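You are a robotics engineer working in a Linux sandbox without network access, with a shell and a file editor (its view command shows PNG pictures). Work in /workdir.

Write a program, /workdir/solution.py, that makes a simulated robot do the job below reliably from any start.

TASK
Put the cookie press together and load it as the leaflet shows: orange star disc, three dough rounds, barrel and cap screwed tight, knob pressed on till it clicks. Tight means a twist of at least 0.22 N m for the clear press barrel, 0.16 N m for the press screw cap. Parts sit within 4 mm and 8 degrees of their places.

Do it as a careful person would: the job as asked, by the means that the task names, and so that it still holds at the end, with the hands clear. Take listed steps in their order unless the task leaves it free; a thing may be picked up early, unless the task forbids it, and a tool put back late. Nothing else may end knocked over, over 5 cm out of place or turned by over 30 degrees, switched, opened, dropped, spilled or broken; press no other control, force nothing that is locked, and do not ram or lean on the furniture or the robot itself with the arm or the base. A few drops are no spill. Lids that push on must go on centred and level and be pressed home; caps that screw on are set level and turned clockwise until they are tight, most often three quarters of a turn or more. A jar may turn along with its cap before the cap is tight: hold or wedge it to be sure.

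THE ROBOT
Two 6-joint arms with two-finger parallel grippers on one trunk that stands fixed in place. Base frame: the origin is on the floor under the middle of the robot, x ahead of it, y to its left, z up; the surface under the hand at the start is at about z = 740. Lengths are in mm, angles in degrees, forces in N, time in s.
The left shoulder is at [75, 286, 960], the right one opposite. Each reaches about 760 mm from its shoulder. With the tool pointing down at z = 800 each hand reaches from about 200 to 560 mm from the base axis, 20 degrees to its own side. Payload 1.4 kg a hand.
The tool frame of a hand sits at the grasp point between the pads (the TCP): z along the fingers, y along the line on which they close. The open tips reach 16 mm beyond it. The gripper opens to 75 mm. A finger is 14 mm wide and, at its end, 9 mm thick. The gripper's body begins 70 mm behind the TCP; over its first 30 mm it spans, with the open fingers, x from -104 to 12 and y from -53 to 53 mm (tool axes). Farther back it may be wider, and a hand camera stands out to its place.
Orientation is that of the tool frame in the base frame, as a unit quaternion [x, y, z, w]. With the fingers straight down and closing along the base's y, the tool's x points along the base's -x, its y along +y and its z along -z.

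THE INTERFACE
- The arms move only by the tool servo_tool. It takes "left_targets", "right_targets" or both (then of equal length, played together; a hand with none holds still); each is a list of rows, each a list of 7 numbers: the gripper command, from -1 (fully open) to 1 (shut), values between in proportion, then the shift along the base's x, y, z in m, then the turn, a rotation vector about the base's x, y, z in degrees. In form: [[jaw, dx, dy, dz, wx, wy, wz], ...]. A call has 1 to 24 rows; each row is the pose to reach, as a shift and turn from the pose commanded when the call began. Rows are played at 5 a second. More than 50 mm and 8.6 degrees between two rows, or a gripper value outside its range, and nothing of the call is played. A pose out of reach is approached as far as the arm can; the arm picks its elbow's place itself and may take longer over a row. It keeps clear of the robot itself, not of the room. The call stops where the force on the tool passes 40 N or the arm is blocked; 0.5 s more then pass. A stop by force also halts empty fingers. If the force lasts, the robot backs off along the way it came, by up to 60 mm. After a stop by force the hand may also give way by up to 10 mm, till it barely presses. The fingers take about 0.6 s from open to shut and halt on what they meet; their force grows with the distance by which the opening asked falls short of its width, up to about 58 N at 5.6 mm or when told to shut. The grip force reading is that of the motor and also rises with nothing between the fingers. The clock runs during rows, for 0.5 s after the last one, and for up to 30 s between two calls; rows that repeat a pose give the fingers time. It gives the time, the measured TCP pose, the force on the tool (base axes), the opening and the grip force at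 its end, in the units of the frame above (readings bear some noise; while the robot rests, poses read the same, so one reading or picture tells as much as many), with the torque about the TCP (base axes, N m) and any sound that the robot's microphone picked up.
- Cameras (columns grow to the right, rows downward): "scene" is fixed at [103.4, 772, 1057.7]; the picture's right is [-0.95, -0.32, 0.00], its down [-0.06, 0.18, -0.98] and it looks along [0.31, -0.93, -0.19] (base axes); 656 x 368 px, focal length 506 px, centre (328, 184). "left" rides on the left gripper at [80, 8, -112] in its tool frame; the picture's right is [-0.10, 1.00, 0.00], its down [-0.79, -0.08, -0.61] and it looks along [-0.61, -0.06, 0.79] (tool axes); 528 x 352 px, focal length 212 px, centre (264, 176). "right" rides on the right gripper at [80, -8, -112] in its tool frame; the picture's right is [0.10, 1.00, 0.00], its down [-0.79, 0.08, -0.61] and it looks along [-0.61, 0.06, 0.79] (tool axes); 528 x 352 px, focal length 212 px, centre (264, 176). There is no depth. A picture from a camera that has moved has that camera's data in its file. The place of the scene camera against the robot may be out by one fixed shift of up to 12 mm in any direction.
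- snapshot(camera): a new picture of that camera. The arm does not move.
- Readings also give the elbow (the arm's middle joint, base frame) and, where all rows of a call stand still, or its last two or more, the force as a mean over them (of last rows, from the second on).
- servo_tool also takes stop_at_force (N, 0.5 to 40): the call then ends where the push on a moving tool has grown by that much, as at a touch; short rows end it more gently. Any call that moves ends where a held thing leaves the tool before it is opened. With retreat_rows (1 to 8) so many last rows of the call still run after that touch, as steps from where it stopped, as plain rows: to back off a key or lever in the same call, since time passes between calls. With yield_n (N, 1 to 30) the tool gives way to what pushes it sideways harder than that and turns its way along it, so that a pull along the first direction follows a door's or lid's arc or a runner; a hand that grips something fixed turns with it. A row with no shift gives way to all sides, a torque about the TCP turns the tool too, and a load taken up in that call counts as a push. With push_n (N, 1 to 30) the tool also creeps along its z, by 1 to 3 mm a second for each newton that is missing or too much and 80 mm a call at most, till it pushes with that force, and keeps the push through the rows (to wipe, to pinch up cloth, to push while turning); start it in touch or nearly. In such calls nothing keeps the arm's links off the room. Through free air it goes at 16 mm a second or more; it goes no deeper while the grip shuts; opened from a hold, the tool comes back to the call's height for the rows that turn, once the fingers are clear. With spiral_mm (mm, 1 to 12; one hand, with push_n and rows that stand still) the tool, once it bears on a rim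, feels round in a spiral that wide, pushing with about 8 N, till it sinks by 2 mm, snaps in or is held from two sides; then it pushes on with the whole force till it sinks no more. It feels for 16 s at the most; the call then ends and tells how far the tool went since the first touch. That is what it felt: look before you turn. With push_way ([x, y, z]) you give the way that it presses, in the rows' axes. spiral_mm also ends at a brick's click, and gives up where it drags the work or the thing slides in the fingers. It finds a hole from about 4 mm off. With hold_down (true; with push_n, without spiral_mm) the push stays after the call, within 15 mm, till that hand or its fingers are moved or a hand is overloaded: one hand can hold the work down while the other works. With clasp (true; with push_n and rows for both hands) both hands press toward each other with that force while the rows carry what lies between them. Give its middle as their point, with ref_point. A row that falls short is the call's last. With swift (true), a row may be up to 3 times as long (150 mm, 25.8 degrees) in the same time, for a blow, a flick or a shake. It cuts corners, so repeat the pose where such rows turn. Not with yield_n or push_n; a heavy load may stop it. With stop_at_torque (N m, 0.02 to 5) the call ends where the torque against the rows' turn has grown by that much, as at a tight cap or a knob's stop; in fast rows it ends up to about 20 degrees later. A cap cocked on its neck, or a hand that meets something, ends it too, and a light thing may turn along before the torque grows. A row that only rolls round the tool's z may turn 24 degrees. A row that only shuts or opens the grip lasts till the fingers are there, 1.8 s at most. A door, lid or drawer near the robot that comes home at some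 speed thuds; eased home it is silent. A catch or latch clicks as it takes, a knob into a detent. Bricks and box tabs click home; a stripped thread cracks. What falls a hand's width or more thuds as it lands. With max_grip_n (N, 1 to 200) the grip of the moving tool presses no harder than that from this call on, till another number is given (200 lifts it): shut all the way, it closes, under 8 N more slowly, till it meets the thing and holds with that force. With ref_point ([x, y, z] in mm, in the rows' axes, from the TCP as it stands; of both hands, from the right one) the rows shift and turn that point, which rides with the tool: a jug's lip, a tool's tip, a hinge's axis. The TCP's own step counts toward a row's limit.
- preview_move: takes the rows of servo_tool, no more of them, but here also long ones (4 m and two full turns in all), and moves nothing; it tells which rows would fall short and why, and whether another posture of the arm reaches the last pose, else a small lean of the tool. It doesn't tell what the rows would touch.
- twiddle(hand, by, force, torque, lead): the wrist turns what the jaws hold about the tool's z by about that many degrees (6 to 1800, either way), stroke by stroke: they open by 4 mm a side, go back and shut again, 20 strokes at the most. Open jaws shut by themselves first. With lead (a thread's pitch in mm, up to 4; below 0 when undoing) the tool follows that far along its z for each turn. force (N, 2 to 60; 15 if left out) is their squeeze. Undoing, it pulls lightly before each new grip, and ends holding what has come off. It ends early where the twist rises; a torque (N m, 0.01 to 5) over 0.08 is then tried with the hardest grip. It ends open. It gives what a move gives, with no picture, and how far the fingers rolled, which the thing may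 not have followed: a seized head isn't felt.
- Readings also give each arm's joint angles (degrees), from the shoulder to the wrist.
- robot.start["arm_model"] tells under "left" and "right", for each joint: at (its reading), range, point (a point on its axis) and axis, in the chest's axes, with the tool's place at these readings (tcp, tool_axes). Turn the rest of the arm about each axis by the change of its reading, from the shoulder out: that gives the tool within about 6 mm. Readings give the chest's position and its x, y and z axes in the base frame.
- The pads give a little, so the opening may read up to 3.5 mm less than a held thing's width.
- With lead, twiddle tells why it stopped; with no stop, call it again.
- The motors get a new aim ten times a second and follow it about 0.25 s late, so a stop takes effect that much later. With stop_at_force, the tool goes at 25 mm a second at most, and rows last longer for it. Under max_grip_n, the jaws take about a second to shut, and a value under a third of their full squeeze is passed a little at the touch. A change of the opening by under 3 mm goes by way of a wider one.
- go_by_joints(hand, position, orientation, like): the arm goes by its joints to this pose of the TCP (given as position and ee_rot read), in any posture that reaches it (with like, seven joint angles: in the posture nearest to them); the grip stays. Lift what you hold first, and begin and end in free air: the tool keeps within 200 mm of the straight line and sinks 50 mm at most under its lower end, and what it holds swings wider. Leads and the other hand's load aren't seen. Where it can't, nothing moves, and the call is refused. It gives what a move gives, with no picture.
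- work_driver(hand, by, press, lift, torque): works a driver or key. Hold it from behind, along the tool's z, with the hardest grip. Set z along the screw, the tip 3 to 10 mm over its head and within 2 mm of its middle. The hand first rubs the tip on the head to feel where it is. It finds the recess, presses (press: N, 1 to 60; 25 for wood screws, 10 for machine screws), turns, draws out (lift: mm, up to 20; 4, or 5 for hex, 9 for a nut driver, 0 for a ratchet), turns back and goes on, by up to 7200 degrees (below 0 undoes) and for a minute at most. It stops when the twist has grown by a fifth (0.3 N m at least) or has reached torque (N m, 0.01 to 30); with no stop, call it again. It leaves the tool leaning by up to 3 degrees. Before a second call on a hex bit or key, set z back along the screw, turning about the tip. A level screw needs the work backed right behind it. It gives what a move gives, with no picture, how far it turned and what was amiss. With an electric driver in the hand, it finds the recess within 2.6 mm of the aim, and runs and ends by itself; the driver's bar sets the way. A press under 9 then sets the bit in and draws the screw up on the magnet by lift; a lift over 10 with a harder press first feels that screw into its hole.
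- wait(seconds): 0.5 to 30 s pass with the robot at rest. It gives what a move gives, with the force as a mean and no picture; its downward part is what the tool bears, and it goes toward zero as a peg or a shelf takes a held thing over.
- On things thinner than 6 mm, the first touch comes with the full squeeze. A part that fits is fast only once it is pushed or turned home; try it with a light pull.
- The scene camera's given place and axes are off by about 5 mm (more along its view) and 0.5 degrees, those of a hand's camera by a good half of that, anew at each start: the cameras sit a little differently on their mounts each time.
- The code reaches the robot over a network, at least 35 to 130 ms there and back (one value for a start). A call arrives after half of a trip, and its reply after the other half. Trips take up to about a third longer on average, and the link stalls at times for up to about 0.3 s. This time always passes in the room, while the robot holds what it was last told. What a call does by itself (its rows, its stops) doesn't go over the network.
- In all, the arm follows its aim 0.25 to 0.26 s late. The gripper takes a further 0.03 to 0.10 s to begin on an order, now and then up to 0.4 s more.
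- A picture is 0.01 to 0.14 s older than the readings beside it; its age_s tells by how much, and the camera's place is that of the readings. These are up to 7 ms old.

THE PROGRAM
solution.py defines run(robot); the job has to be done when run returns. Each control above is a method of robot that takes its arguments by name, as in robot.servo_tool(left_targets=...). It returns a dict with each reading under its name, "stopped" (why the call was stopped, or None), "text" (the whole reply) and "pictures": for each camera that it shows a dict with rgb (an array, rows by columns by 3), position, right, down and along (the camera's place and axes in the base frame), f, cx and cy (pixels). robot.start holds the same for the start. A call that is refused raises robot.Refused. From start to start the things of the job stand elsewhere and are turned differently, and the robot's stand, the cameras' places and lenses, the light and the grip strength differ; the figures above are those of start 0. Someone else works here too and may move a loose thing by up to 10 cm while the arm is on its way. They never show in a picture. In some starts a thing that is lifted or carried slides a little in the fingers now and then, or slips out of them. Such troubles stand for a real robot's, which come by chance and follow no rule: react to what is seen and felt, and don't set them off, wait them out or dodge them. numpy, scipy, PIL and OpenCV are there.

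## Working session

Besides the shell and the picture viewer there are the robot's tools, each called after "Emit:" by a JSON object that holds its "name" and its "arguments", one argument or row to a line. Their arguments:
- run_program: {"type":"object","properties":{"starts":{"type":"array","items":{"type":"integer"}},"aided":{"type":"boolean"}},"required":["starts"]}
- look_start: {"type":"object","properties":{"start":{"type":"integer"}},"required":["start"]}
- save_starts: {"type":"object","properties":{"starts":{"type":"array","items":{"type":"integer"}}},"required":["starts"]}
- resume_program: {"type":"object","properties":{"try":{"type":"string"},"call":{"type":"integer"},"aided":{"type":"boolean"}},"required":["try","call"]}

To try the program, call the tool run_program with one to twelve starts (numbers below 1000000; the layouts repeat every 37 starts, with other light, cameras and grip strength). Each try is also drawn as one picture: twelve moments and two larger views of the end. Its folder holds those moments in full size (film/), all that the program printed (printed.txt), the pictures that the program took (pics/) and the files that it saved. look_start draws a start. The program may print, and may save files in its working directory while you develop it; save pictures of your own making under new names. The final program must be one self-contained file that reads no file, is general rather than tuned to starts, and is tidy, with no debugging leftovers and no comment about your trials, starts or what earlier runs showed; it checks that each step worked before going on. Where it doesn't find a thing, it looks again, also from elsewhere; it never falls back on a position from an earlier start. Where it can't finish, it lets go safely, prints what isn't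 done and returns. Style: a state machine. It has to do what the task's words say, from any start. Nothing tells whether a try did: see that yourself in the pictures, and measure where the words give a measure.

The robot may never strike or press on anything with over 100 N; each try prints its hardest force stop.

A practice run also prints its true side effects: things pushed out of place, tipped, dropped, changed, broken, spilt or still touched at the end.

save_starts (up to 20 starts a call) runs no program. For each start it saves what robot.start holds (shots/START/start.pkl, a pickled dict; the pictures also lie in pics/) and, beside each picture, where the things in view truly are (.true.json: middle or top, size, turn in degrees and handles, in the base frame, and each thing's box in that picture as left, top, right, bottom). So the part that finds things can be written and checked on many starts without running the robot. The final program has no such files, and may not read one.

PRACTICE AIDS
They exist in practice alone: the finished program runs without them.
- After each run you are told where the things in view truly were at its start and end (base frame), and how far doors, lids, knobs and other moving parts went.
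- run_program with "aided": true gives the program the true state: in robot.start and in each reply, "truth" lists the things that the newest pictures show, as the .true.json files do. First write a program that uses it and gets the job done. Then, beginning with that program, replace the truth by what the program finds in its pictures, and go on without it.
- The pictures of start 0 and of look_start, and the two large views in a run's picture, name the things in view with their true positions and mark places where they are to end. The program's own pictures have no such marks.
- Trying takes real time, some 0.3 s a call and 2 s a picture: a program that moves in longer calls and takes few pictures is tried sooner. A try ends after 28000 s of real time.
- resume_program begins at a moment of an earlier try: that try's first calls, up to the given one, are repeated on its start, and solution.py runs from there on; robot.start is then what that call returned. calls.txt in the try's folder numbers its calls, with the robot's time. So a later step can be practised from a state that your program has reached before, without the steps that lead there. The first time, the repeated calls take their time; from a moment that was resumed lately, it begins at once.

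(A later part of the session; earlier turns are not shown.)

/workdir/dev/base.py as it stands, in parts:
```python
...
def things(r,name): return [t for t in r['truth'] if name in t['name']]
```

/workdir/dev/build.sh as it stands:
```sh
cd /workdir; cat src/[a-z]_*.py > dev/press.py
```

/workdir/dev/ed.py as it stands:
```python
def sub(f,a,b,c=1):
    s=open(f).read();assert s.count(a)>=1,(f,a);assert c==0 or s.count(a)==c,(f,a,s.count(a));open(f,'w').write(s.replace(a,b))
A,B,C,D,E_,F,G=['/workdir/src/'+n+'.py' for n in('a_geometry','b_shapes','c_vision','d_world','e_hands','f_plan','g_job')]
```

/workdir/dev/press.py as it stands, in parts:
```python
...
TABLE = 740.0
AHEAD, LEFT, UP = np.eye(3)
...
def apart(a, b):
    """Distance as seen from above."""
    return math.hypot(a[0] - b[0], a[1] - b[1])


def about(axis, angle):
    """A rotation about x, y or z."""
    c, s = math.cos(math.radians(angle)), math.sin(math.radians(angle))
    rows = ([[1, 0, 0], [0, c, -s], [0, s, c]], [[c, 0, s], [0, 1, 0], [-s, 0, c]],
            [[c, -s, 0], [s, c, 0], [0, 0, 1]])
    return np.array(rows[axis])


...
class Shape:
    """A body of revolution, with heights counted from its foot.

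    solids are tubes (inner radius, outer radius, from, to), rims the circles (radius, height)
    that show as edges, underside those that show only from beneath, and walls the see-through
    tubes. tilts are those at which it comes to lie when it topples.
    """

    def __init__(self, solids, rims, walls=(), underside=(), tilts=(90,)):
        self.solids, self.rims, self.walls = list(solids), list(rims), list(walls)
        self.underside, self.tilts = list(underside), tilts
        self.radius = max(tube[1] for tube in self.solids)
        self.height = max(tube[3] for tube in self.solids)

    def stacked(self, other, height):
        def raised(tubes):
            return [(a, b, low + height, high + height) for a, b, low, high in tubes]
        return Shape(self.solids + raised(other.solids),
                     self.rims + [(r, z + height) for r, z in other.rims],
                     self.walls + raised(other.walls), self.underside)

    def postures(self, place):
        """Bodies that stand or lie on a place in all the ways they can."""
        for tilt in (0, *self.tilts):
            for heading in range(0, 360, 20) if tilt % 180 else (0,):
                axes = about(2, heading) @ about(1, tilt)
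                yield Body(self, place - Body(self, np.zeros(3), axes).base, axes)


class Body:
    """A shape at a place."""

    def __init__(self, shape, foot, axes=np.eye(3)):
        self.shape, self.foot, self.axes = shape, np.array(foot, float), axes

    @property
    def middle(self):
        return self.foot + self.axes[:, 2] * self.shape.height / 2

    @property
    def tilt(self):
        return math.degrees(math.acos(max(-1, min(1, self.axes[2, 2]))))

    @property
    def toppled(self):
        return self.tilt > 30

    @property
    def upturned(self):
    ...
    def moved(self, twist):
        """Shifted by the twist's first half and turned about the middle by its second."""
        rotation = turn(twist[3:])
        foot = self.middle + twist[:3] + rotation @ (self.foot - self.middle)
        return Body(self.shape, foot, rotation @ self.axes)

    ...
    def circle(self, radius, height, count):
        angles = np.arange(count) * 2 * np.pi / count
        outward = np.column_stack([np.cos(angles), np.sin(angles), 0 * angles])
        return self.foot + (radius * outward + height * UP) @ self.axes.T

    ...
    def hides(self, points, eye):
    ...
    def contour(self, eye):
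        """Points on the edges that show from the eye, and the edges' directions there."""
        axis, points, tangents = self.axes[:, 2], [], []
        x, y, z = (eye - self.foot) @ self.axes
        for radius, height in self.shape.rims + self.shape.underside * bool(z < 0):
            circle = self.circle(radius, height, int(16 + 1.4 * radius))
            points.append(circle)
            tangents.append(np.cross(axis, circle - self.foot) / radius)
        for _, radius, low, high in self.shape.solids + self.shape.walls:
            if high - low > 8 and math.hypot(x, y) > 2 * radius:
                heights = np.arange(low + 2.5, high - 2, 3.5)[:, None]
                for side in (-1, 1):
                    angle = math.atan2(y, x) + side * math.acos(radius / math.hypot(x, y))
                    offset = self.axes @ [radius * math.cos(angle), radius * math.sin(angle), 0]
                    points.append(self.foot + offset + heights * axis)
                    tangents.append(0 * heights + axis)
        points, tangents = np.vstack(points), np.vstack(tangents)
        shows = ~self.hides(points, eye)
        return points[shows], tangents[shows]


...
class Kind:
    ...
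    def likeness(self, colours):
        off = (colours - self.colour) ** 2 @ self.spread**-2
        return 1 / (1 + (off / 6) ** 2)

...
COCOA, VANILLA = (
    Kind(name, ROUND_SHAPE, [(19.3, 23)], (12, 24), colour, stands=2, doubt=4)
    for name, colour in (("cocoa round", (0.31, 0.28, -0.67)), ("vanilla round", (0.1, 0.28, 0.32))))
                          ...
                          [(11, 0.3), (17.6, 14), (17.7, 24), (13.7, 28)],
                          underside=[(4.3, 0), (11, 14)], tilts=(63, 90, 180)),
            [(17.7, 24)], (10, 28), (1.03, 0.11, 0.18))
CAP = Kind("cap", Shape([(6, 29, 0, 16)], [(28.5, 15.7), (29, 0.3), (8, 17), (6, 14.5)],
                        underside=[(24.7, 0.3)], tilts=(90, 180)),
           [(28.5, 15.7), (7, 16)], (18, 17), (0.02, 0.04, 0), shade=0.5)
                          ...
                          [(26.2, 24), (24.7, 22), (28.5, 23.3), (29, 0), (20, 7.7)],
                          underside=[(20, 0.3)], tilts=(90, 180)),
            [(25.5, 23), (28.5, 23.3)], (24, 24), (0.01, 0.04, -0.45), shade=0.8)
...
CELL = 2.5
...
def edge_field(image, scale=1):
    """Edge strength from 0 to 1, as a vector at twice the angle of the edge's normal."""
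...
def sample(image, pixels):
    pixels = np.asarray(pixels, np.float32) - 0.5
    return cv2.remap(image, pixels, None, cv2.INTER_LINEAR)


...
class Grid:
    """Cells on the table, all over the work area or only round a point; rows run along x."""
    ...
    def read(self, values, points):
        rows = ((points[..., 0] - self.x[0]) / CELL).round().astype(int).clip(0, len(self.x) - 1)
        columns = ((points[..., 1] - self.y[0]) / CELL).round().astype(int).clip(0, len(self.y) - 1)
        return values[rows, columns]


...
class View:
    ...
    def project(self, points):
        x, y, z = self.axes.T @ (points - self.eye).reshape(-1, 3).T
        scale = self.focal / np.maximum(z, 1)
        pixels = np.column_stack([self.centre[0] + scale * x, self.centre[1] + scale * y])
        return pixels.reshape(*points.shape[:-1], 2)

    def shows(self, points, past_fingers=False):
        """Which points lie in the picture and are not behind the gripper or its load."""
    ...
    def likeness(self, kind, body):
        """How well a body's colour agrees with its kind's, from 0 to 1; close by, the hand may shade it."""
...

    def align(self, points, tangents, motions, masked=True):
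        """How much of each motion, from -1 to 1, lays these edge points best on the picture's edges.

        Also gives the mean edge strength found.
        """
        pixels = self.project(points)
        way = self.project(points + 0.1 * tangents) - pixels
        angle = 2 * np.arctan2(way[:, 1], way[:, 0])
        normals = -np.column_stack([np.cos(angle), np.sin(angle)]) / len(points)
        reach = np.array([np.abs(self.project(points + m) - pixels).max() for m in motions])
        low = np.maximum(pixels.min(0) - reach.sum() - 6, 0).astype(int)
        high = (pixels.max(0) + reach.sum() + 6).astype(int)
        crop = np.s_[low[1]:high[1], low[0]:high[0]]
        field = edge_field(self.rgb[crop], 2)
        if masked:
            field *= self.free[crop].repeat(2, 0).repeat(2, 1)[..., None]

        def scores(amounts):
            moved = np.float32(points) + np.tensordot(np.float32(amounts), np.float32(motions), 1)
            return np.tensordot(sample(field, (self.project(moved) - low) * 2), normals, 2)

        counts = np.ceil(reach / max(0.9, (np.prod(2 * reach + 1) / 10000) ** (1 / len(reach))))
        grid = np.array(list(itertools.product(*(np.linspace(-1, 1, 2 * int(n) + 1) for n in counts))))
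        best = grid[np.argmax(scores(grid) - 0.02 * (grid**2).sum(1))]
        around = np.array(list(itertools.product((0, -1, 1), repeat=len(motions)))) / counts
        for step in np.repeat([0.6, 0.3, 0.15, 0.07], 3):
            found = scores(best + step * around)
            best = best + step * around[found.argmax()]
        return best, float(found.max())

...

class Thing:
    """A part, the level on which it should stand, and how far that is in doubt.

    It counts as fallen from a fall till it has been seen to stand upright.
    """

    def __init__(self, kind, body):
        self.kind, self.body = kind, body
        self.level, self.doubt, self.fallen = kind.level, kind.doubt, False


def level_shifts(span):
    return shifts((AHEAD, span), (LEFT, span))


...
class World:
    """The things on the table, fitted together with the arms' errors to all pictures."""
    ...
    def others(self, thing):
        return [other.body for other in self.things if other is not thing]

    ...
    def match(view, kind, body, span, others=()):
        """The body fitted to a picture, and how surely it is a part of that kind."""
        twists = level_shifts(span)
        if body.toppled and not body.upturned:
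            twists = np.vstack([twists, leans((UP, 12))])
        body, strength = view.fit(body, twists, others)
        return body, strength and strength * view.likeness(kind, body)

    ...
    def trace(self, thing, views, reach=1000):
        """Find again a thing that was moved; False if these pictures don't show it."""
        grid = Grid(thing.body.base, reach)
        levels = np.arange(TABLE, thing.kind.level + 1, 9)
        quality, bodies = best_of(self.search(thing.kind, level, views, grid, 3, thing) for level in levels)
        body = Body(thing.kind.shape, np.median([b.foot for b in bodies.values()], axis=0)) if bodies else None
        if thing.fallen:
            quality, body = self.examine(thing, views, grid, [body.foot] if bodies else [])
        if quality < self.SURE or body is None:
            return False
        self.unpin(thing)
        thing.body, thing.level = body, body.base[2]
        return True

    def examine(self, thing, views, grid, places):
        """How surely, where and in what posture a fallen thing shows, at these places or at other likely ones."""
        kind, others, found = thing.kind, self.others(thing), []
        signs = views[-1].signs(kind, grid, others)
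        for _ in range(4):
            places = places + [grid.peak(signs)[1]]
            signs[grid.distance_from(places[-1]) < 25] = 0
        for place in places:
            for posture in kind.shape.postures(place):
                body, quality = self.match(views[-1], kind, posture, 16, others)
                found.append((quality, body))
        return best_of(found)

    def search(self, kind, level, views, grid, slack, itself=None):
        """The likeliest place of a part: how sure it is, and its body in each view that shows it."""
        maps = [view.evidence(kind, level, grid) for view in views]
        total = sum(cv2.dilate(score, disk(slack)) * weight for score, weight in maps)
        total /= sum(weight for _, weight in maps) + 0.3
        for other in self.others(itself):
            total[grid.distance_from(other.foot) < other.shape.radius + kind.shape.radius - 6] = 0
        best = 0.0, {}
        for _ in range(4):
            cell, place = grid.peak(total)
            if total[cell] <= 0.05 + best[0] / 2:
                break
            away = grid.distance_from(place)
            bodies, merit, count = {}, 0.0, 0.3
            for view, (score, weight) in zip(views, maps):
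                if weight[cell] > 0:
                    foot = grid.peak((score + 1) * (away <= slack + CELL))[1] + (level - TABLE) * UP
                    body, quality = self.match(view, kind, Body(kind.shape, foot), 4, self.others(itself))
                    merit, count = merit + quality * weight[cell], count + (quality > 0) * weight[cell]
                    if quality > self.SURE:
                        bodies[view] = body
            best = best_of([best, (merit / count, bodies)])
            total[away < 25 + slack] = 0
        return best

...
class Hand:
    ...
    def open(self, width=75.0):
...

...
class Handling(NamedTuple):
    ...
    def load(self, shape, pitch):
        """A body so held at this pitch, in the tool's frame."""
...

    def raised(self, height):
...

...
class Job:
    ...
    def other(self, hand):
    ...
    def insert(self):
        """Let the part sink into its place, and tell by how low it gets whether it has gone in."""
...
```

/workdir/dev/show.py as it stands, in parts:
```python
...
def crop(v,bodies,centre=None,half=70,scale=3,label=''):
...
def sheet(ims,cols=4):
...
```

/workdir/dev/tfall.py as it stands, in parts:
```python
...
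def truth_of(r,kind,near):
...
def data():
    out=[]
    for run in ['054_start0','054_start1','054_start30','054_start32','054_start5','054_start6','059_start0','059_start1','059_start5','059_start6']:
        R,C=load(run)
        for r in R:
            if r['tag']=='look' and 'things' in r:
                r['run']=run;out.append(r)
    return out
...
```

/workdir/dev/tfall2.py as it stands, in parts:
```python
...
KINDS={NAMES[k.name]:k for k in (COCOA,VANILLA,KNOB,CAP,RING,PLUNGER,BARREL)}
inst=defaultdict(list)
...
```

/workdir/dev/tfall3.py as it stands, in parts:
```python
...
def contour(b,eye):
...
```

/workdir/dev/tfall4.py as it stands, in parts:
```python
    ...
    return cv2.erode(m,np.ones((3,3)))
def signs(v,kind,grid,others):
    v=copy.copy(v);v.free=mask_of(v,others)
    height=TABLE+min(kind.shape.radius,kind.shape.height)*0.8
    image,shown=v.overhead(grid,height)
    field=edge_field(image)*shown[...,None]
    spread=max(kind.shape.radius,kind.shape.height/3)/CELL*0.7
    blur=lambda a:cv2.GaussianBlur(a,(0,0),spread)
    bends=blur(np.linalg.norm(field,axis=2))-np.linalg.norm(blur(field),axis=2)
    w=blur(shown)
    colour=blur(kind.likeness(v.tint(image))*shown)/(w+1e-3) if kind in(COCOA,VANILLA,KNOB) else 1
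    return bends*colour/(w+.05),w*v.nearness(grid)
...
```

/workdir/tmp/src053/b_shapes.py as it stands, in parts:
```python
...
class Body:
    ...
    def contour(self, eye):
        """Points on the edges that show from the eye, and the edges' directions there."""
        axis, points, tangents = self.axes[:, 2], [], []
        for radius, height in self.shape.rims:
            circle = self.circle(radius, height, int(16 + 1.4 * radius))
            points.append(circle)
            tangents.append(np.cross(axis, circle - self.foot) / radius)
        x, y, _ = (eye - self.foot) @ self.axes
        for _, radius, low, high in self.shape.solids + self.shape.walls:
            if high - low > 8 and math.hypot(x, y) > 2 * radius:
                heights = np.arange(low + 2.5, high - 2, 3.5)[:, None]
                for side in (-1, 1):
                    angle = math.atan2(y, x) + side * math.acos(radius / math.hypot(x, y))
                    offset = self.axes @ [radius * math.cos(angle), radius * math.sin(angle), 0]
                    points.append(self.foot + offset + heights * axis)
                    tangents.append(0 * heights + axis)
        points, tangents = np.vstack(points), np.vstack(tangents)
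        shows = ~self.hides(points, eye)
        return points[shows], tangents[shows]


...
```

```bash
cd /workdir; cp -r src tmp/src059; python3 - <<'E'
import sys; sys.path.insert(0,'dev')
from ed import *
sub(B,'''    solids are tubes (inner radius, outer radius, from, to), rims the circles (radius, height)
    that show as edges, underside those that show only from beneath, and walls the see-through
    tubes. tilts are those at which it comes to lie when it topples.
    """

    def __init__(self, solids, rims, walls=(), underside=(), tilts=(90,)):
        self.solids, self.rims, self.walls = list(solids), list(rims), list(walls)
        self.underside, self.tilts = list(underside), tilts
''','''    solids are tubes (inner radius, outer radius, from, to), walls the see-through tubes, and rims
    the circles (radius, height) that show as edges. When it topples, it comes to lie at one of the
    tilts, and then shows its lower rims too, and on its side the knurl at these heights.
    """

    def __init__(self, solids, rims, walls=(), tilts=(90,), lower=(), knurl=()):
        self.solids, self.rims, self.walls = list(solids), list(rims), list(walls)
        self.tilts, self.lower, self.knurl = tilts, list(lower), knurl
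''')
sub(B,"self.walls + raised(other.walls), self.underside)","self.walls + raised(other.walls), lower=self.lower)")
sub(B,"range(0, 360, 20) if tilt % 180","range(0, 360, 10) if tilt % 180")
sub(B,'''    @property
    def base(self):''','''    @property
    def lying(self):
        return self.toppled and not self.upturned

    @property
    def base(self):''')
sub(B,"self.shape.rims + self.shape.underside * bool(z < 0):","self.shape.rims + self.shape.lower * self.toppled:")
sub(B,'''        for _, radius, low, high in self.shape.solids + self.shape.walls:
            if high - low > 8''','''        for height in self.shape.knurl * self.lying:
            points.append(self.circle(self.shape.radius, height, 40))
            tangents.append(np.tile(axis, (40, 1)))
        for _, radius, low, high in self.shape.solids + self.shape.walls:
            if high - low > 8''')
sub(B,"        x, y, z = (eye - self.foot) @ self.axes\n","        x, y, _ = (eye - self.foot) @ self.axes\n")
sub(B,"underside=[(4.3, 0), (11, 14)], tilts=(63, 90, 180)),","tilts=(63, 90, 180), lower=[(4.3, 0), (11, 14)]),")
sub(B,'''Shape([(6, 29, 0, 16)], [(28.5, 15.7), (29, 0.3), (8, 17), (6, 14.5)],
                        underside=[(24.7, 0.3)], tilts=(90, 180)),''','''Shape([(24.7, 29, 0, 16), (6, 27, 12, 16)], [(28.5, 15.7), (29, 0.3), (8, 17), (6, 14.5)],
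                        tilts=(90, 180), lower=[(28.5, 12), (24.7, 0.3), (24.7, 12), (6, 12)], knurl=(2, 5.5, 9)),''')
sub(B,"underside=[(20, 0.3)], tilts=(90, 180)),","tilts=(90, 180), lower=[(29, 7.5), (20, 0.3)], knurl=(10, 13.5, 17, 20.5)),")
s=open(C).read();i=s.index('    def signs(');j=s.index('    def align(')
s=s[:i]+'''    def stray_edges(self, others):
        """The edge field at twice the size, and a layer that tells where the gripper and these bodies aren't."""
        free = self.free.copy()
        for body in others:
            points = np.vstack([body.circle(radius + 2, height, 16)
                                for _, radius, *ends in body.shape.solids for height in ends])
            if ((points - self.eye) @ self.axes[:, 2]).min() > 20:
                cv2.fillConvexPoly(free, cv2.convexHull(self.project(points).astype(np.int32)), 0)
        free = np.float32(free.repeat(2, 0).repeat(2, 1))[..., None]
        return np.dstack([edge_field(self.rgb, 2) * free, free])

    def sweep(self, field, body, offsets):
        """For a body at each of these offsets, the mean strength of its edges and the share of them that shows."""
        points, tangents = body.contour(self.eye)
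        way = self.project(points + 0.1 * tangents) - self.project(points)
        angle, weights = 2 * np.arctan2(way[:, 1], way[:, 0]), np.hypot(*way.T) / np.hypot(*way.T).sum()
        x, y, z = np.float32((points - self.eye) @ self.axes).T[:, None] + np.float32(offsets @ self.axes).T[..., None]
        scale, (column, row) = 2 * float(self.focal) / np.maximum(z, 1), np.float32(2 * self.centre - 0.5)
        found = cv2.remap(field, column + scale * x, row + scale * y, cv2.INTER_LINEAR)
        mix = np.column_stack([-np.cos(angle), 0 * angle, -np.sin(angle), 0 * angle, 0 * angle, 1 + 0 * angle])
        strength, share = (found.reshape(len(offsets), -1) @ np.float32(mix * weights[:, None]).reshape(-1, 2)).T
        return strength.clip(0) / np.maximum(share, 0.7), share

'''+s[j:]
open(C,'w').write(s)
s=open(D).read();i=s.index('    def examine(');j=s.index('    def search(')
s=s[:i]+'''    def examine(self, thing, views, reach):
        """How surely, where and in what posture a fallen thing shows within this reach; its last posture is likeliest."""
        def merit(entry):
            return entry[0] * (1 + 0.1 * entry[1].axes[:, 2] @ thing.body.axes[:, 2])

        sharp = {view: view.stray_edges(self.others(thing)) for view in views}
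        soft = {view: cv2.GaussianBlur(field, (0, 0), 1.5) for view, field in sharp.items()}
        grid, rough = Grid(thing.body.middle, reach), []
        for x, y in itertools.product(grid.x[9::20], grid.y[9::20]):
            rough += [self.weigh(thing.kind, body, soft, CELL) for body in thing.kind.shape.postures([x, y, TABLE])]
        fine = [self.weigh(thing.kind, body.moved(np.append(np.zeros(3), angle * UP)), sharp, 0.7)
                for _, body in sorted(rough, key=merit)[-16:] for angle in (range(-4, 5, 2) if body.lying else (0,))]
        return max(fine, key=merit)

    @staticmethod
    def weigh(kind, body, fields, step):
        """Shift a body by up to ten steps till it matches the nearest views best; gives how well, and the body."""
        views = [view for view in fields if view.shows(body.middle[None])[0]]
        views = sorted(views, key=lambda view: np.linalg.norm(view.eye - body.middle))[:4]
        offsets, slack = step * SQUARE, np.ones((2 * round(2 / step) + 1,) * 2)
        total, weights = np.zeros(len(offsets)), 0.3
        for view in views:
            strength, share = view.sweep(fields[view], body, offsets)
            weight = share * min(1, 300 / np.linalg.norm(view.eye - body.middle))
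            total += np.sqrt(cv2.dilate(strength.reshape(20, 20), slack).ravel()) * weight
            weights += weight
        total /= weights
        body = Body(body.shape, body.foot + offsets[total > 0.99 * total.max() - 1e-6].mean(0), body.axes)
        return total.max() ** 2 * max((view.likeness(kind, body) for view in views), default=0), body

'''+s[j:]
s=s.replace('''class Thing:''','''SQUARE = np.array([(x, y, 0) for x in range(-9, 11) for y in range(-9, 11)], float)


class Thing:''')
s=s.replace('''        if thing.fallen:
            quality, body = self.examine(thing, views, grid, [body.foot] if bodies else [])
''','')
s=s.replace("if body.toppled and not body.upturned:","if body.lying:")
open(D,'w').write(s)
E
sh dev/build.sh; cd dev; cat > tfall6.py <<'E'
from tfall2 import *
import time
byn={(r['run'],r['n']):r for r in D}
KN={k.name:k for k in KINDS.values()}
TR=pickle.load(open('/workdir/tmp/fall_truth.pkl','rb'))
def posed(shape,place,tilt,h):
    axes=about(2,h)@about(1,tilt);return Body(shape,place-Body(shape,np.zeros(3),axes).base,axes)
def renew(k,b):
    s=KN[k.name].shape if k.name in KN else Shape(b.shape.solids,b.shape.rims,b.shape.walls)
    return Thing(k,Body(s,b.foot,b.axes))
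def world_of(r,kind,c):
    W=World([])
    for k,b in r['things']:
        if k.name=='blob':
            if apart(b.foot,c)<45: continue
        elif k.name==kind.name and (kind is not COCOA or apart(b.foot,c)<15): continue
        W.things.append(renew(k,b))
    return W
def pick(rs,c,count=3):
    rs=sorted((r for r in rs if r['view'].shows(c[None])[0]),key=lambda r:np.linalg.norm(r['view'].eye-c));out=[]
    for r in rs:
        u=r['view'].eye-c;u/=np.linalg.norm(u)
        if all(u@w<math.cos(math.radians(15)) for _,w in out): out.append((r,u))
    return [r for r,_ in out[:count]]
def cases():
    for k,vs in inst.items():
        c=np.array(k[2],float);rs=pick([byn[k[0],m] for m,d in vs],c)
        if (len(rs)>1 or k[1] in('cap','ring') and k[3] in(0,180) and len(vs)!=2) and not('round' in k[1] and k[3]==0): yield k[0],KN[k[1]],c,TR[k],rs
    for run in('054_start0','054_start5','054_start32','054_start6'):
        sc=[r for r in D if r['run']==run and r['state']=='scout']
        for k,b in sc[0]['things']:
            if k.name in KN and 'round' not in k.name:
                t=truth_of(sc[0],KN[k.name],b.middle) or truth_of(sc[-1],KN[k.name],b.middle)
                if t and t['tilt']==0: c=np.array(t['centre']);yield run,KN[k.name],c,(0,0),pick(sc,c)
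if __name__=='__main__':
    rng=np.random.default_rng(0);part=int(sys.argv[1]);log=[]
    old=World.weigh
    def spy(kind,body,fields,step):
        r=old(kind,body,fields,step);log.append((step,*r));return r
    World.weigh=staticmethod(spy)
    for j,(run,kind,c,(tilt,h),rs) in enumerate(cases()):
        if j%2!=part or (sys.argv[2:] and kind.name not in sys.argv[2:]): continue
        t0=time.time();W=world_of(rs[0],kind,c);t=Thing(kind,Body(kind.shape,[*(c+rng.normal(size=3)*20)[:2],740]));log.clear()
        q,b=W.examine(t,[r['view'] for r in rs],100);dt=time.time()-t0
        tb=posed(kind.shape,np.array([*c[:2],740]),tilt,h);ax=tb.axes[:,2]
        good=lambda b:apart(b.middle,c)<15 and (abs(b.axes[:,2]@ax) if 'round' in kind.name else b.axes[:,2]@ax)>.9
        rival=max([(e[1],e[2]) for e in log if e[0]<1 and (b.axes[:,2]@e[2].axes[:,2]<.7 or apart(b.middle,e[2].middle)>25)],key=lambda e:e[0],default=None)
        W.things.append(Thing(kind,tb));W.things.append(Thing(kind,b));qa,ba=W.examine(t,[r['view'] for r in rs],100)
        print(run[4:],kind.name[:6],'T',tilt,[int(np.linalg.norm(r['view'].eye-c)) for r in rs],'OK ' if good(b) else 'BAD','q %.2f off %.0f ang %.0f'%(q,apart(b.middle,c),math.degrees(math.acos(min(1,b.axes[:,2]@ax)))),
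              'rival %.2f @%.0f T%.0f'%(rival[0],apart(rival[1].middle,c),rival[1].tilt) if rival else '','absent %.2f T%.0f'%(qa,ba.tilt),'%.0fs'%dt,flush=True)
E
export OMP_NUM_THREADS=1 OPENBLAS_NUM_THREADS=1; (python3 tfall6.py 0 > ../tmp/a0.txt & python3 tfall6.py 1 > ../tmp/a1.txt; wait); cat ../tmp/a0.txt ../tmp/a1.txt | sort -k2,2 -k4,4n
```

```text
Still running in the background as job /tmp/bash_jobs.1000/c25a867b998a (pid 5097).
```

```bash
cat /tmp/bash_jobs.1000/c25a867b998a/stdout /tmp/bash_jobs.1000/c25a867b998a/stderr
```

```text
start0 barrel T 90 [196, 288, 328] OK  q 0.27 off 3 ang 2 rival 0.21 @3 T90 absent 0.13 T90 16s
start30 barrel T 90 [206, 214, 262] OK  q 0.29 off 2 ang 2 rival 0.23 @5 T90 absent 0.17 T90 14s
start32 barrel T 90 [197, 289, 302] OK  q 0.37 off 6 ang 0 rival 0.31 @14 T90 absent 0.10 T90 17s
start5 barrel T 90 [195, 266, 295] OK  q 0.32 off 2 ang 2 rival 0.28 @9 T90 absent 0.11 T90 18s
start5 barrel T 90 [239, 269, 290] OK  q 0.33 off 1 ang 0 rival 0.26 @9 T90 absent 0.14 T90 10s
start6 barrel T 90 [191, 371, 391] OK  q 0.38 off 6 ang 2 rival 0.26 @12 T90 absent 0.12 T90 20s
start0 cap T 0 [211] OK  q 0.34 off 2 ang 0 rival 0.19 @5 T180 absent 0.13 T90 5s
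start0 cap T 0 [397, 400, 416] OK  q 0.42 off 0 ang 0 rival 0.22 @1 T180 absent 0.12 T90 18s
start32 cap T 0 [332, 345, 372] OK  q 0.44 off 8 ang 0 rival 0.21 @11 T180 absent 0.14 T180 18s
start5 cap T 0 [216] OK  q 0.34 off 3 ang 0 rival 0.15 @6 T180 absent 0.11 T90 6s
start5 cap T 0 [292, 310, 351] OK  q 0.51 off 2 ang 0 rival 0.19 @4 T180 absent 0.11 T90 19s
start6 cap T 0 [275, 315, 328] OK  q 0.49 off 7 ang 0 rival 0.23 @7 T180 absent 0.14 T90 15s
start0 cap T 90 [187, 210, 371] OK  q 0.24 off 2 ang 0 rival 0.21 @5 T90 absent 0.14 T90 16s
start1 cap T 90 [162, 237, 296] OK  q 0.26 off 6 ang 0 rival 0.17 @5 T90 absent 0.10 T90 17s
start1 cap T 90 [166, 186, 272] OK  q 0.30 off 7 ang 2 rival 0.20 @10 T90 absent 0.11 T90 17s
start5 cap T 90 [175, 189] OK  q 0.25 off 3 ang 0 rival 0.15 @3 T90 absent 0.10 T0 13s
start5 cap T 90 [200, 208, 281] OK  q 0.24 off 1 ang 2 rival 0.19 @4 T90 absent 0.12 T90 14s
start6 cap T 90 [176, 340] OK  q 0.20 off 4 ang 2 rival 0.15 @3 T90 absent 0.14 T90 7s
start0 cap T 180 [211] BAD q 0.24 off 7 ang 180 rival 0.27 @3 T180 absent 0.13 T90 5s
start1 cap T 180 [235] BAD q 0.24 off 6 ang 180 rival 0.25 @7 T180 absent 0.10 T90 5s
start0 cocoa  T 0 [188, 195, 202] OK  q 0.56 off 3 ang 0 rival 0.18 @2 T90 absent 0.12 T0 5s
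start30 cocoa  T 0 [201, 202, 303] OK  q 0.51 off 4 ang 0 rival 0.19 @5 T90 absent 0.14 T90 6s
start32 cocoa  T 0 [196, 209, 340] OK  q 0.53 off 8 ang 0 rival 0.17 @2 T90 absent 0.10 T0 7s
start5 cocoa  T 0 [212, 291, 317] OK  q 0.60 off 2 ang 0 rival 0.20 @3 T90 absent 0.18 T90 4s
start6 cocoa  T 0 [191, 286, 370] OK  q 0.55 off 6 ang 0 rival 0.18 @5 T90 absent 0.12 T90 6s
start5 cocoa  T 90 [200, 371, 400] OK  q 0.43 off 1 ang 2 rival 0.41 @1 T90 absent 0.16 T0 7s
start5 cocoa  T 90 [203, 348, 422] OK  q 0.48 off 3 ang 0 rival 0.47 @4 T90 absent 0.14 T90 7s
start32 knob T 0 [278, 381, 393] OK  q 0.48 off 5 ang 0 rival 0.29 @7 T63 absent 0.08 T63 20s
start5 knob T 0 [363, 398, 404] OK  q 0.48 off 2 ang 0 rival 0.34 @3 T63 absent 0.10 T63 19s
start6 knob T 0 [376, 393, 406] OK  q 0.49 off 7 ang 0 rival 0.33 @10 T63 absent 0.09 T63 23s
start0 knob T 180 [199, 224, 236] OK  q 0.42 off 3 ang 0 rival 0.27 @6 T0 absent 0.13 T63 13s
start30 knob T 180 [189, 255, 417] OK  q 0.35 off 3 ang 0 rival 0.24 @5 T63 absent 0.10 T63 18s
start0 plunge T 0 [316, 323, 392] OK  q 0.38 off 1 ang 0 rival 0.12 @36 T102 absent 0.10 T102 13s
start5 plunge T 0 [367, 389, 393] OK  q 0.39 off 2 ang 0 rival 0.12 @32 T102 absent 0.10 T102 13s
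start30 plunge T 102 [187, 282, 375] OK  q 0.25 off 6 ang 2 rival 0.11 @93 T102 absent 0.11 T102 9s
start32 plunge T 102 [187, 219, 337] OK  q 0.25 off 7 ang 2 rival 0.15 @49 T102 absent 0.13 T102 10s
start6 plunge T 102 [202, 343, 346] OK  q 0.28 off 6 ang 2 rival 0.15 @101 T102 absent 0.15 T102 10s
start0 ring T 0 [283, 337, 362] OK  q 0.43 off 1 ang 0 rival 0.29 @3 T180 absent 0.14 T180 19s
start32 ring T 0 [281, 323, 331] OK  q 0.44 off 5 ang 0 rival 0.27 @6 T180 absent 0.15 T90 19s
start5 ring T 0 [212] OK  q 0.29 off 3 ang 0 rival 0.20 @3 T180 absent 0.09 T90 7s
start5 ring T 0 [304, 353, 359] OK  q 0.41 off 2 ang 0 rival 0.27 @5 T180 absent 0.12 T180 22s
start6 ring T 0 [290, 350, 352] OK  q 0.41 off 6 ang 0 rival 0.27 @7 T180 absent 0.12 T90 20s
start0 ring T 90 [186, 334, 417] OK  q 0.28 off 2 ang 2 rival 0.22 @3 T90 absent 0.13 T0 20s
start0 ring T 180 [211] OK  q 0.30 off 1 ang 0 rival 0.17 @95 T90 absent 0.17 T90 7s
start0 ring T 180 [213] OK  q 0.29 off 1 ang 0 rival 0.18 @6 T0 absent 0.14 T90 8s
start0 ring T 180 [214] OK  q 0.30 off 1 ang 0 rival 0.18 @5 T0 absent 0.15 T90 7s
start0 vanill T 0 [200, 200, 406] OK  q 0.56 off 3 ang 0 rival 0.19 @9 T90 absent 0.14 T0 6s
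start30 vanill T 0 [194, 274, 323] OK  q 0.54 off 4 ang 0 rival 0.24 @2 T90 absent 0.12 T90 6s
start32 vanill T 0 [197, 263, 351] OK  q 0.57 off 7 ang 0 rival 0.21 @11 T90 absent 0.16 T90 7s
start5 vanill T 0 [200, 281, 334] OK  q 0.48 off 2 ang 0 rival 0.19 @2 T90 absent 0.20 T90 6s
```

```bash
cd /workdir/dev; cat > tfall7.py <<'E'
from tfall6 import *
def prof(v,b,z,rs):
    F=edge_field(v.rgb,2);out=[]
    for r in rs:
        p=b.circle(r,z,60);t=np.cross(b.axes[:,2],p-b.foot)/r;ok=~b.hides(p,v.eye)
        if ok.sum()<5: out.append(0);continue
        px=v.project(p);w=v.project(p+.1*t)-px;a=2*np.arctan2(w[:,1],w[:,0]);g=sample(F,px[None]*2)[0]
        out.append(-(g[:,0]*np.cos(a)+g[:,1]*np.sin(a))[ok].mean())
    return np.array(out)
ims=[]
for run,n,name,c,tilt in [('059_start0',85,'cap',(530,-203),180),('059_start1',181,'cap',(387,-113),180),('059_start1',186,'cap',(387,-113),180),('059_start0',125,'cap',(526,-200),0),('059_start5',133,'cap',(568,-216),0)]:
    v=byn[run,n]['view'];kind=KN[name];b=posed(kind.shape,np.array([*c,740.]),tilt,0);b,q=v.fit(b,level_shifts(10));print(run,n,q)
    ims+=[crop(v,[],b.middle,half=40,scale=4),crop(v,[b],half=40,scale=4)]
    rs=np.arange(3,31,1.)
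    print('    ',' '.join('%3d'%r for r in rs))
    for z in((0.3,12,16) if tilt else (0.3,14.5,16)): print('%4.1f'%z,' '.join('%3d'%(100*x) for x in prof(v,b,z,rs)))
sheet(ims,6)
E
python3 tfall7.py
```

```text
059_start0 85 0.45525971763815853
       3   4   5   6   7   8   9  10  11  12  13  14  15  16  17  18  19  20  21  22  23  24  25  26  27  28  29  30
 0.3   2  14  11  -1  -4   8  13  11  21  21  15  16  21  29  31  23  31  43  33  19  20  60  69  31  21  52  47  30
12.0  16   4  11  40  47  28  18  13   8   8   3   7  18  15  16  19  24  43  50  50  45  38  27   0   0   5  37  39
16.0   4  17  29  18  22   0   0   0   0   0   0   0   0   0   0   0   0   0   0   0   0   0   0   0   0  39  41  25
059_start1 181 0.4305931399364227
       3   4   5   6   7   8   9  10  11  12  13  14  15  16  17  18  19  20  21  22  23  24  25  26  27  28  29  30
 0.3  -9  -5   0   2   6  17  18  24  32  17   8  10  16  22  26  29  39  48  34  20  11  47  73  37  34  52  41  16
12.0  17  14  14  24  50  44  20  17  16  12  15  13  12  21  18  18  21  27  51  49  41  37  31   0   0  18  36  16
16.0  19  21  24  29  17   0   0   0   0   0   0   0   0   0   0   0   0   0   0   0   0   0   0   0   0  36  22   5
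059_start1 186 0.43459321829084124
       3   4   5   6   7   8   9  10  11  12  13  14  15  16  17  18  19  20  21  22  23  24  25  26  27  28  29  30
 0.3 -16  -2   2   3   7  15  18  23  32  21  11   9  14  21  26  31  36  48  37  19   8  49  73  35  39  49  42  22
12.0  -1   1   8  22  49  45  23  15  16  11  14  14  12  22  24  20  16  26  51  50  41  33  31   0   0  29  35  18
16.0  10   1  11  21  12   0   0   0   0   0   0   0   0   0   0   0   0   0   0   0   0   0   0   0   0  39  25  10
059_start0 125 0.5773087293788335
       3   4   5   6   7   8   9  10  11  12  13  14  15  16  17  18  19  20  21  22  23  24  25  26  27  28  29  30
 0.3 -24 -28 -22 -21 -16  -8  -6  -2  16  47  71   0   0   0   0   0   0   0   0   0   0   0   0   0   0  37  44  34
14.5  -4   5  41  73  49   0   0   0   0   0   0   0   0   0   0   0   0   0   0   0   0   0   0   0   0  45  62  39
16.0   0  14  38  55  47  40  30   9   3   7   8   4   3   5   6   7   4   4   7   6   4   3   2   3  19  47  63  28
059_start5 133 0.5909428153772596
       3   4   5   6   7   8   9  10  11  12  13  14  15  16  17  18  19  20  21  22  23  24  25  26  27  28  29  30
 0.3  71  41   1 -15 -18 -18 -20 -17 -12  -6   7  28  40   0   0   0   0   0   0   0   0   0   0   0   0  42  36  10
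14.5   2   5  24  68  43   0   0   0   0   0   0   0   0   0   0   0   0   0   0   0   0   0   0   0   0  60  50  25
16.0   0  15  29  43  36  52  25  10   3   3   0  -1   0   1   3   2   4   4   2   3   2   2   8   9  22  47  56  13
```

View /workdir/tmp/m.png

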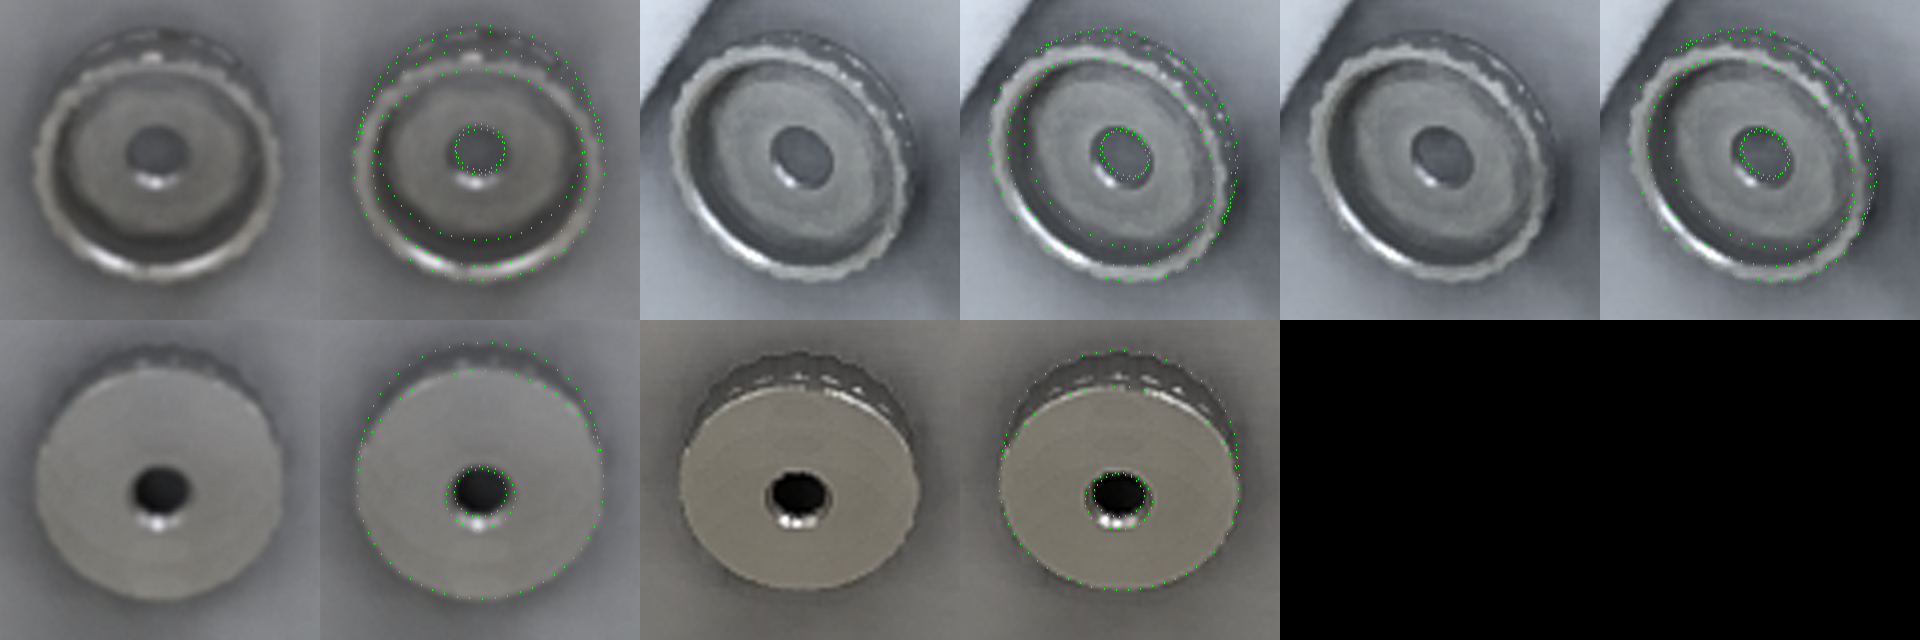

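```bash
cd /workdir; python3 - <<'E'
import sys; sys.path.insert(0,'dev')
from ed import *
sub(B,"lower=[(28.5, 12), (24.7, 0.3), (24.7, 12), (6, 12)]","lower=[(28.5, 12), (24.7, 0.3), (22, 12), (7.4, 12)]")
sub(D,"0.1 * entry[1].axes[:, 2] @ thing.body.axes[:, 2]","0.1 * entry[1].axes[:2, 2] @ thing.body.axes[:2, 2]")
E
sh dev/build.sh; cd dev; export OMP_NUM_THREADS=1 OPENBLAS_NUM_THREADS=1; (python3 tfall6.py 0 cap > ../tmp/a0.txt & python3 tfall6.py 1 cap > ../tmp/a1.txt; wait); cat ../tmp/a0.txt ../tmp/a1.txt | sort -k2,2 -k4,4n; grep -n "cap" ../runs/053_start101/log.txt | tail -30 | cut -c1-160
```

```text
start0 cap T 0 [211] OK  q 0.35 off 2 ang 0 rival 0.18 @5 T180 absent 0.13 T90 6s
start0 cap T 0 [397, 400, 416] OK  q 0.43 off 0 ang 0 rival 0.22 @1 T180 absent 0.12 T90 16s
start32 cap T 0 [332, 345, 372] OK  q 0.44 off 8 ang 0 rival 0.21 @11 T180 absent 0.12 T180 18s
start5 cap T 0 [216] OK  q 0.35 off 3 ang 0 rival 0.15 @5 T180 absent 0.10 T90 5s
start5 cap T 0 [292, 310, 351] OK  q 0.51 off 2 ang 0 rival 0.18 @6 T180 absent 0.13 T90 15s
start6 cap T 0 [275, 315, 328] OK  q 0.49 off 7 ang 0 rival 0.24 @7 T180 absent 0.11 T90 20s
start0 cap T 90 [187, 210, 371] OK  q 0.25 off 2 ang 0 rival 0.21 @4 T90 absent 0.13 T180 19s
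start1 cap T 90 [162, 237, 296] OK  q 0.27 off 6 ang 0 rival 0.16 @5 T90 absent 0.10 T90 13s
start1 cap T 90 [166, 186, 272] OK  q 0.31 off 7 ang 2 rival 0.19 @11 T90 absent 0.12 T90 17s
start5 cap T 90 [175, 189] OK  q 0.25 off 2 ang 0 rival 0.14 @2 T90 absent 0.09 T180 11s
start5 cap T 90 [200, 208, 281] OK  q 0.23 off 1 ang 0 rival 0.19 @4 T90 absent 0.12 T90 12s
start6 cap T 90 [176, 340] OK  q 0.20 off 4 ang 0 rival 0.15 @3 T90 absent 0.15 T90 8s
start0 cap T 180 [211] OK  q 0.29 off 2 ang 0 rival 0.25 @7 T0 absent 0.13 T90 6s
start1 cap T 180 [235] OK  q 0.28 off 7 ang 0 rival 0.23 @6 T0 absent 0.10 T90 4sgrep: ../runs/053_start101/log.txt: No such file or directory
```

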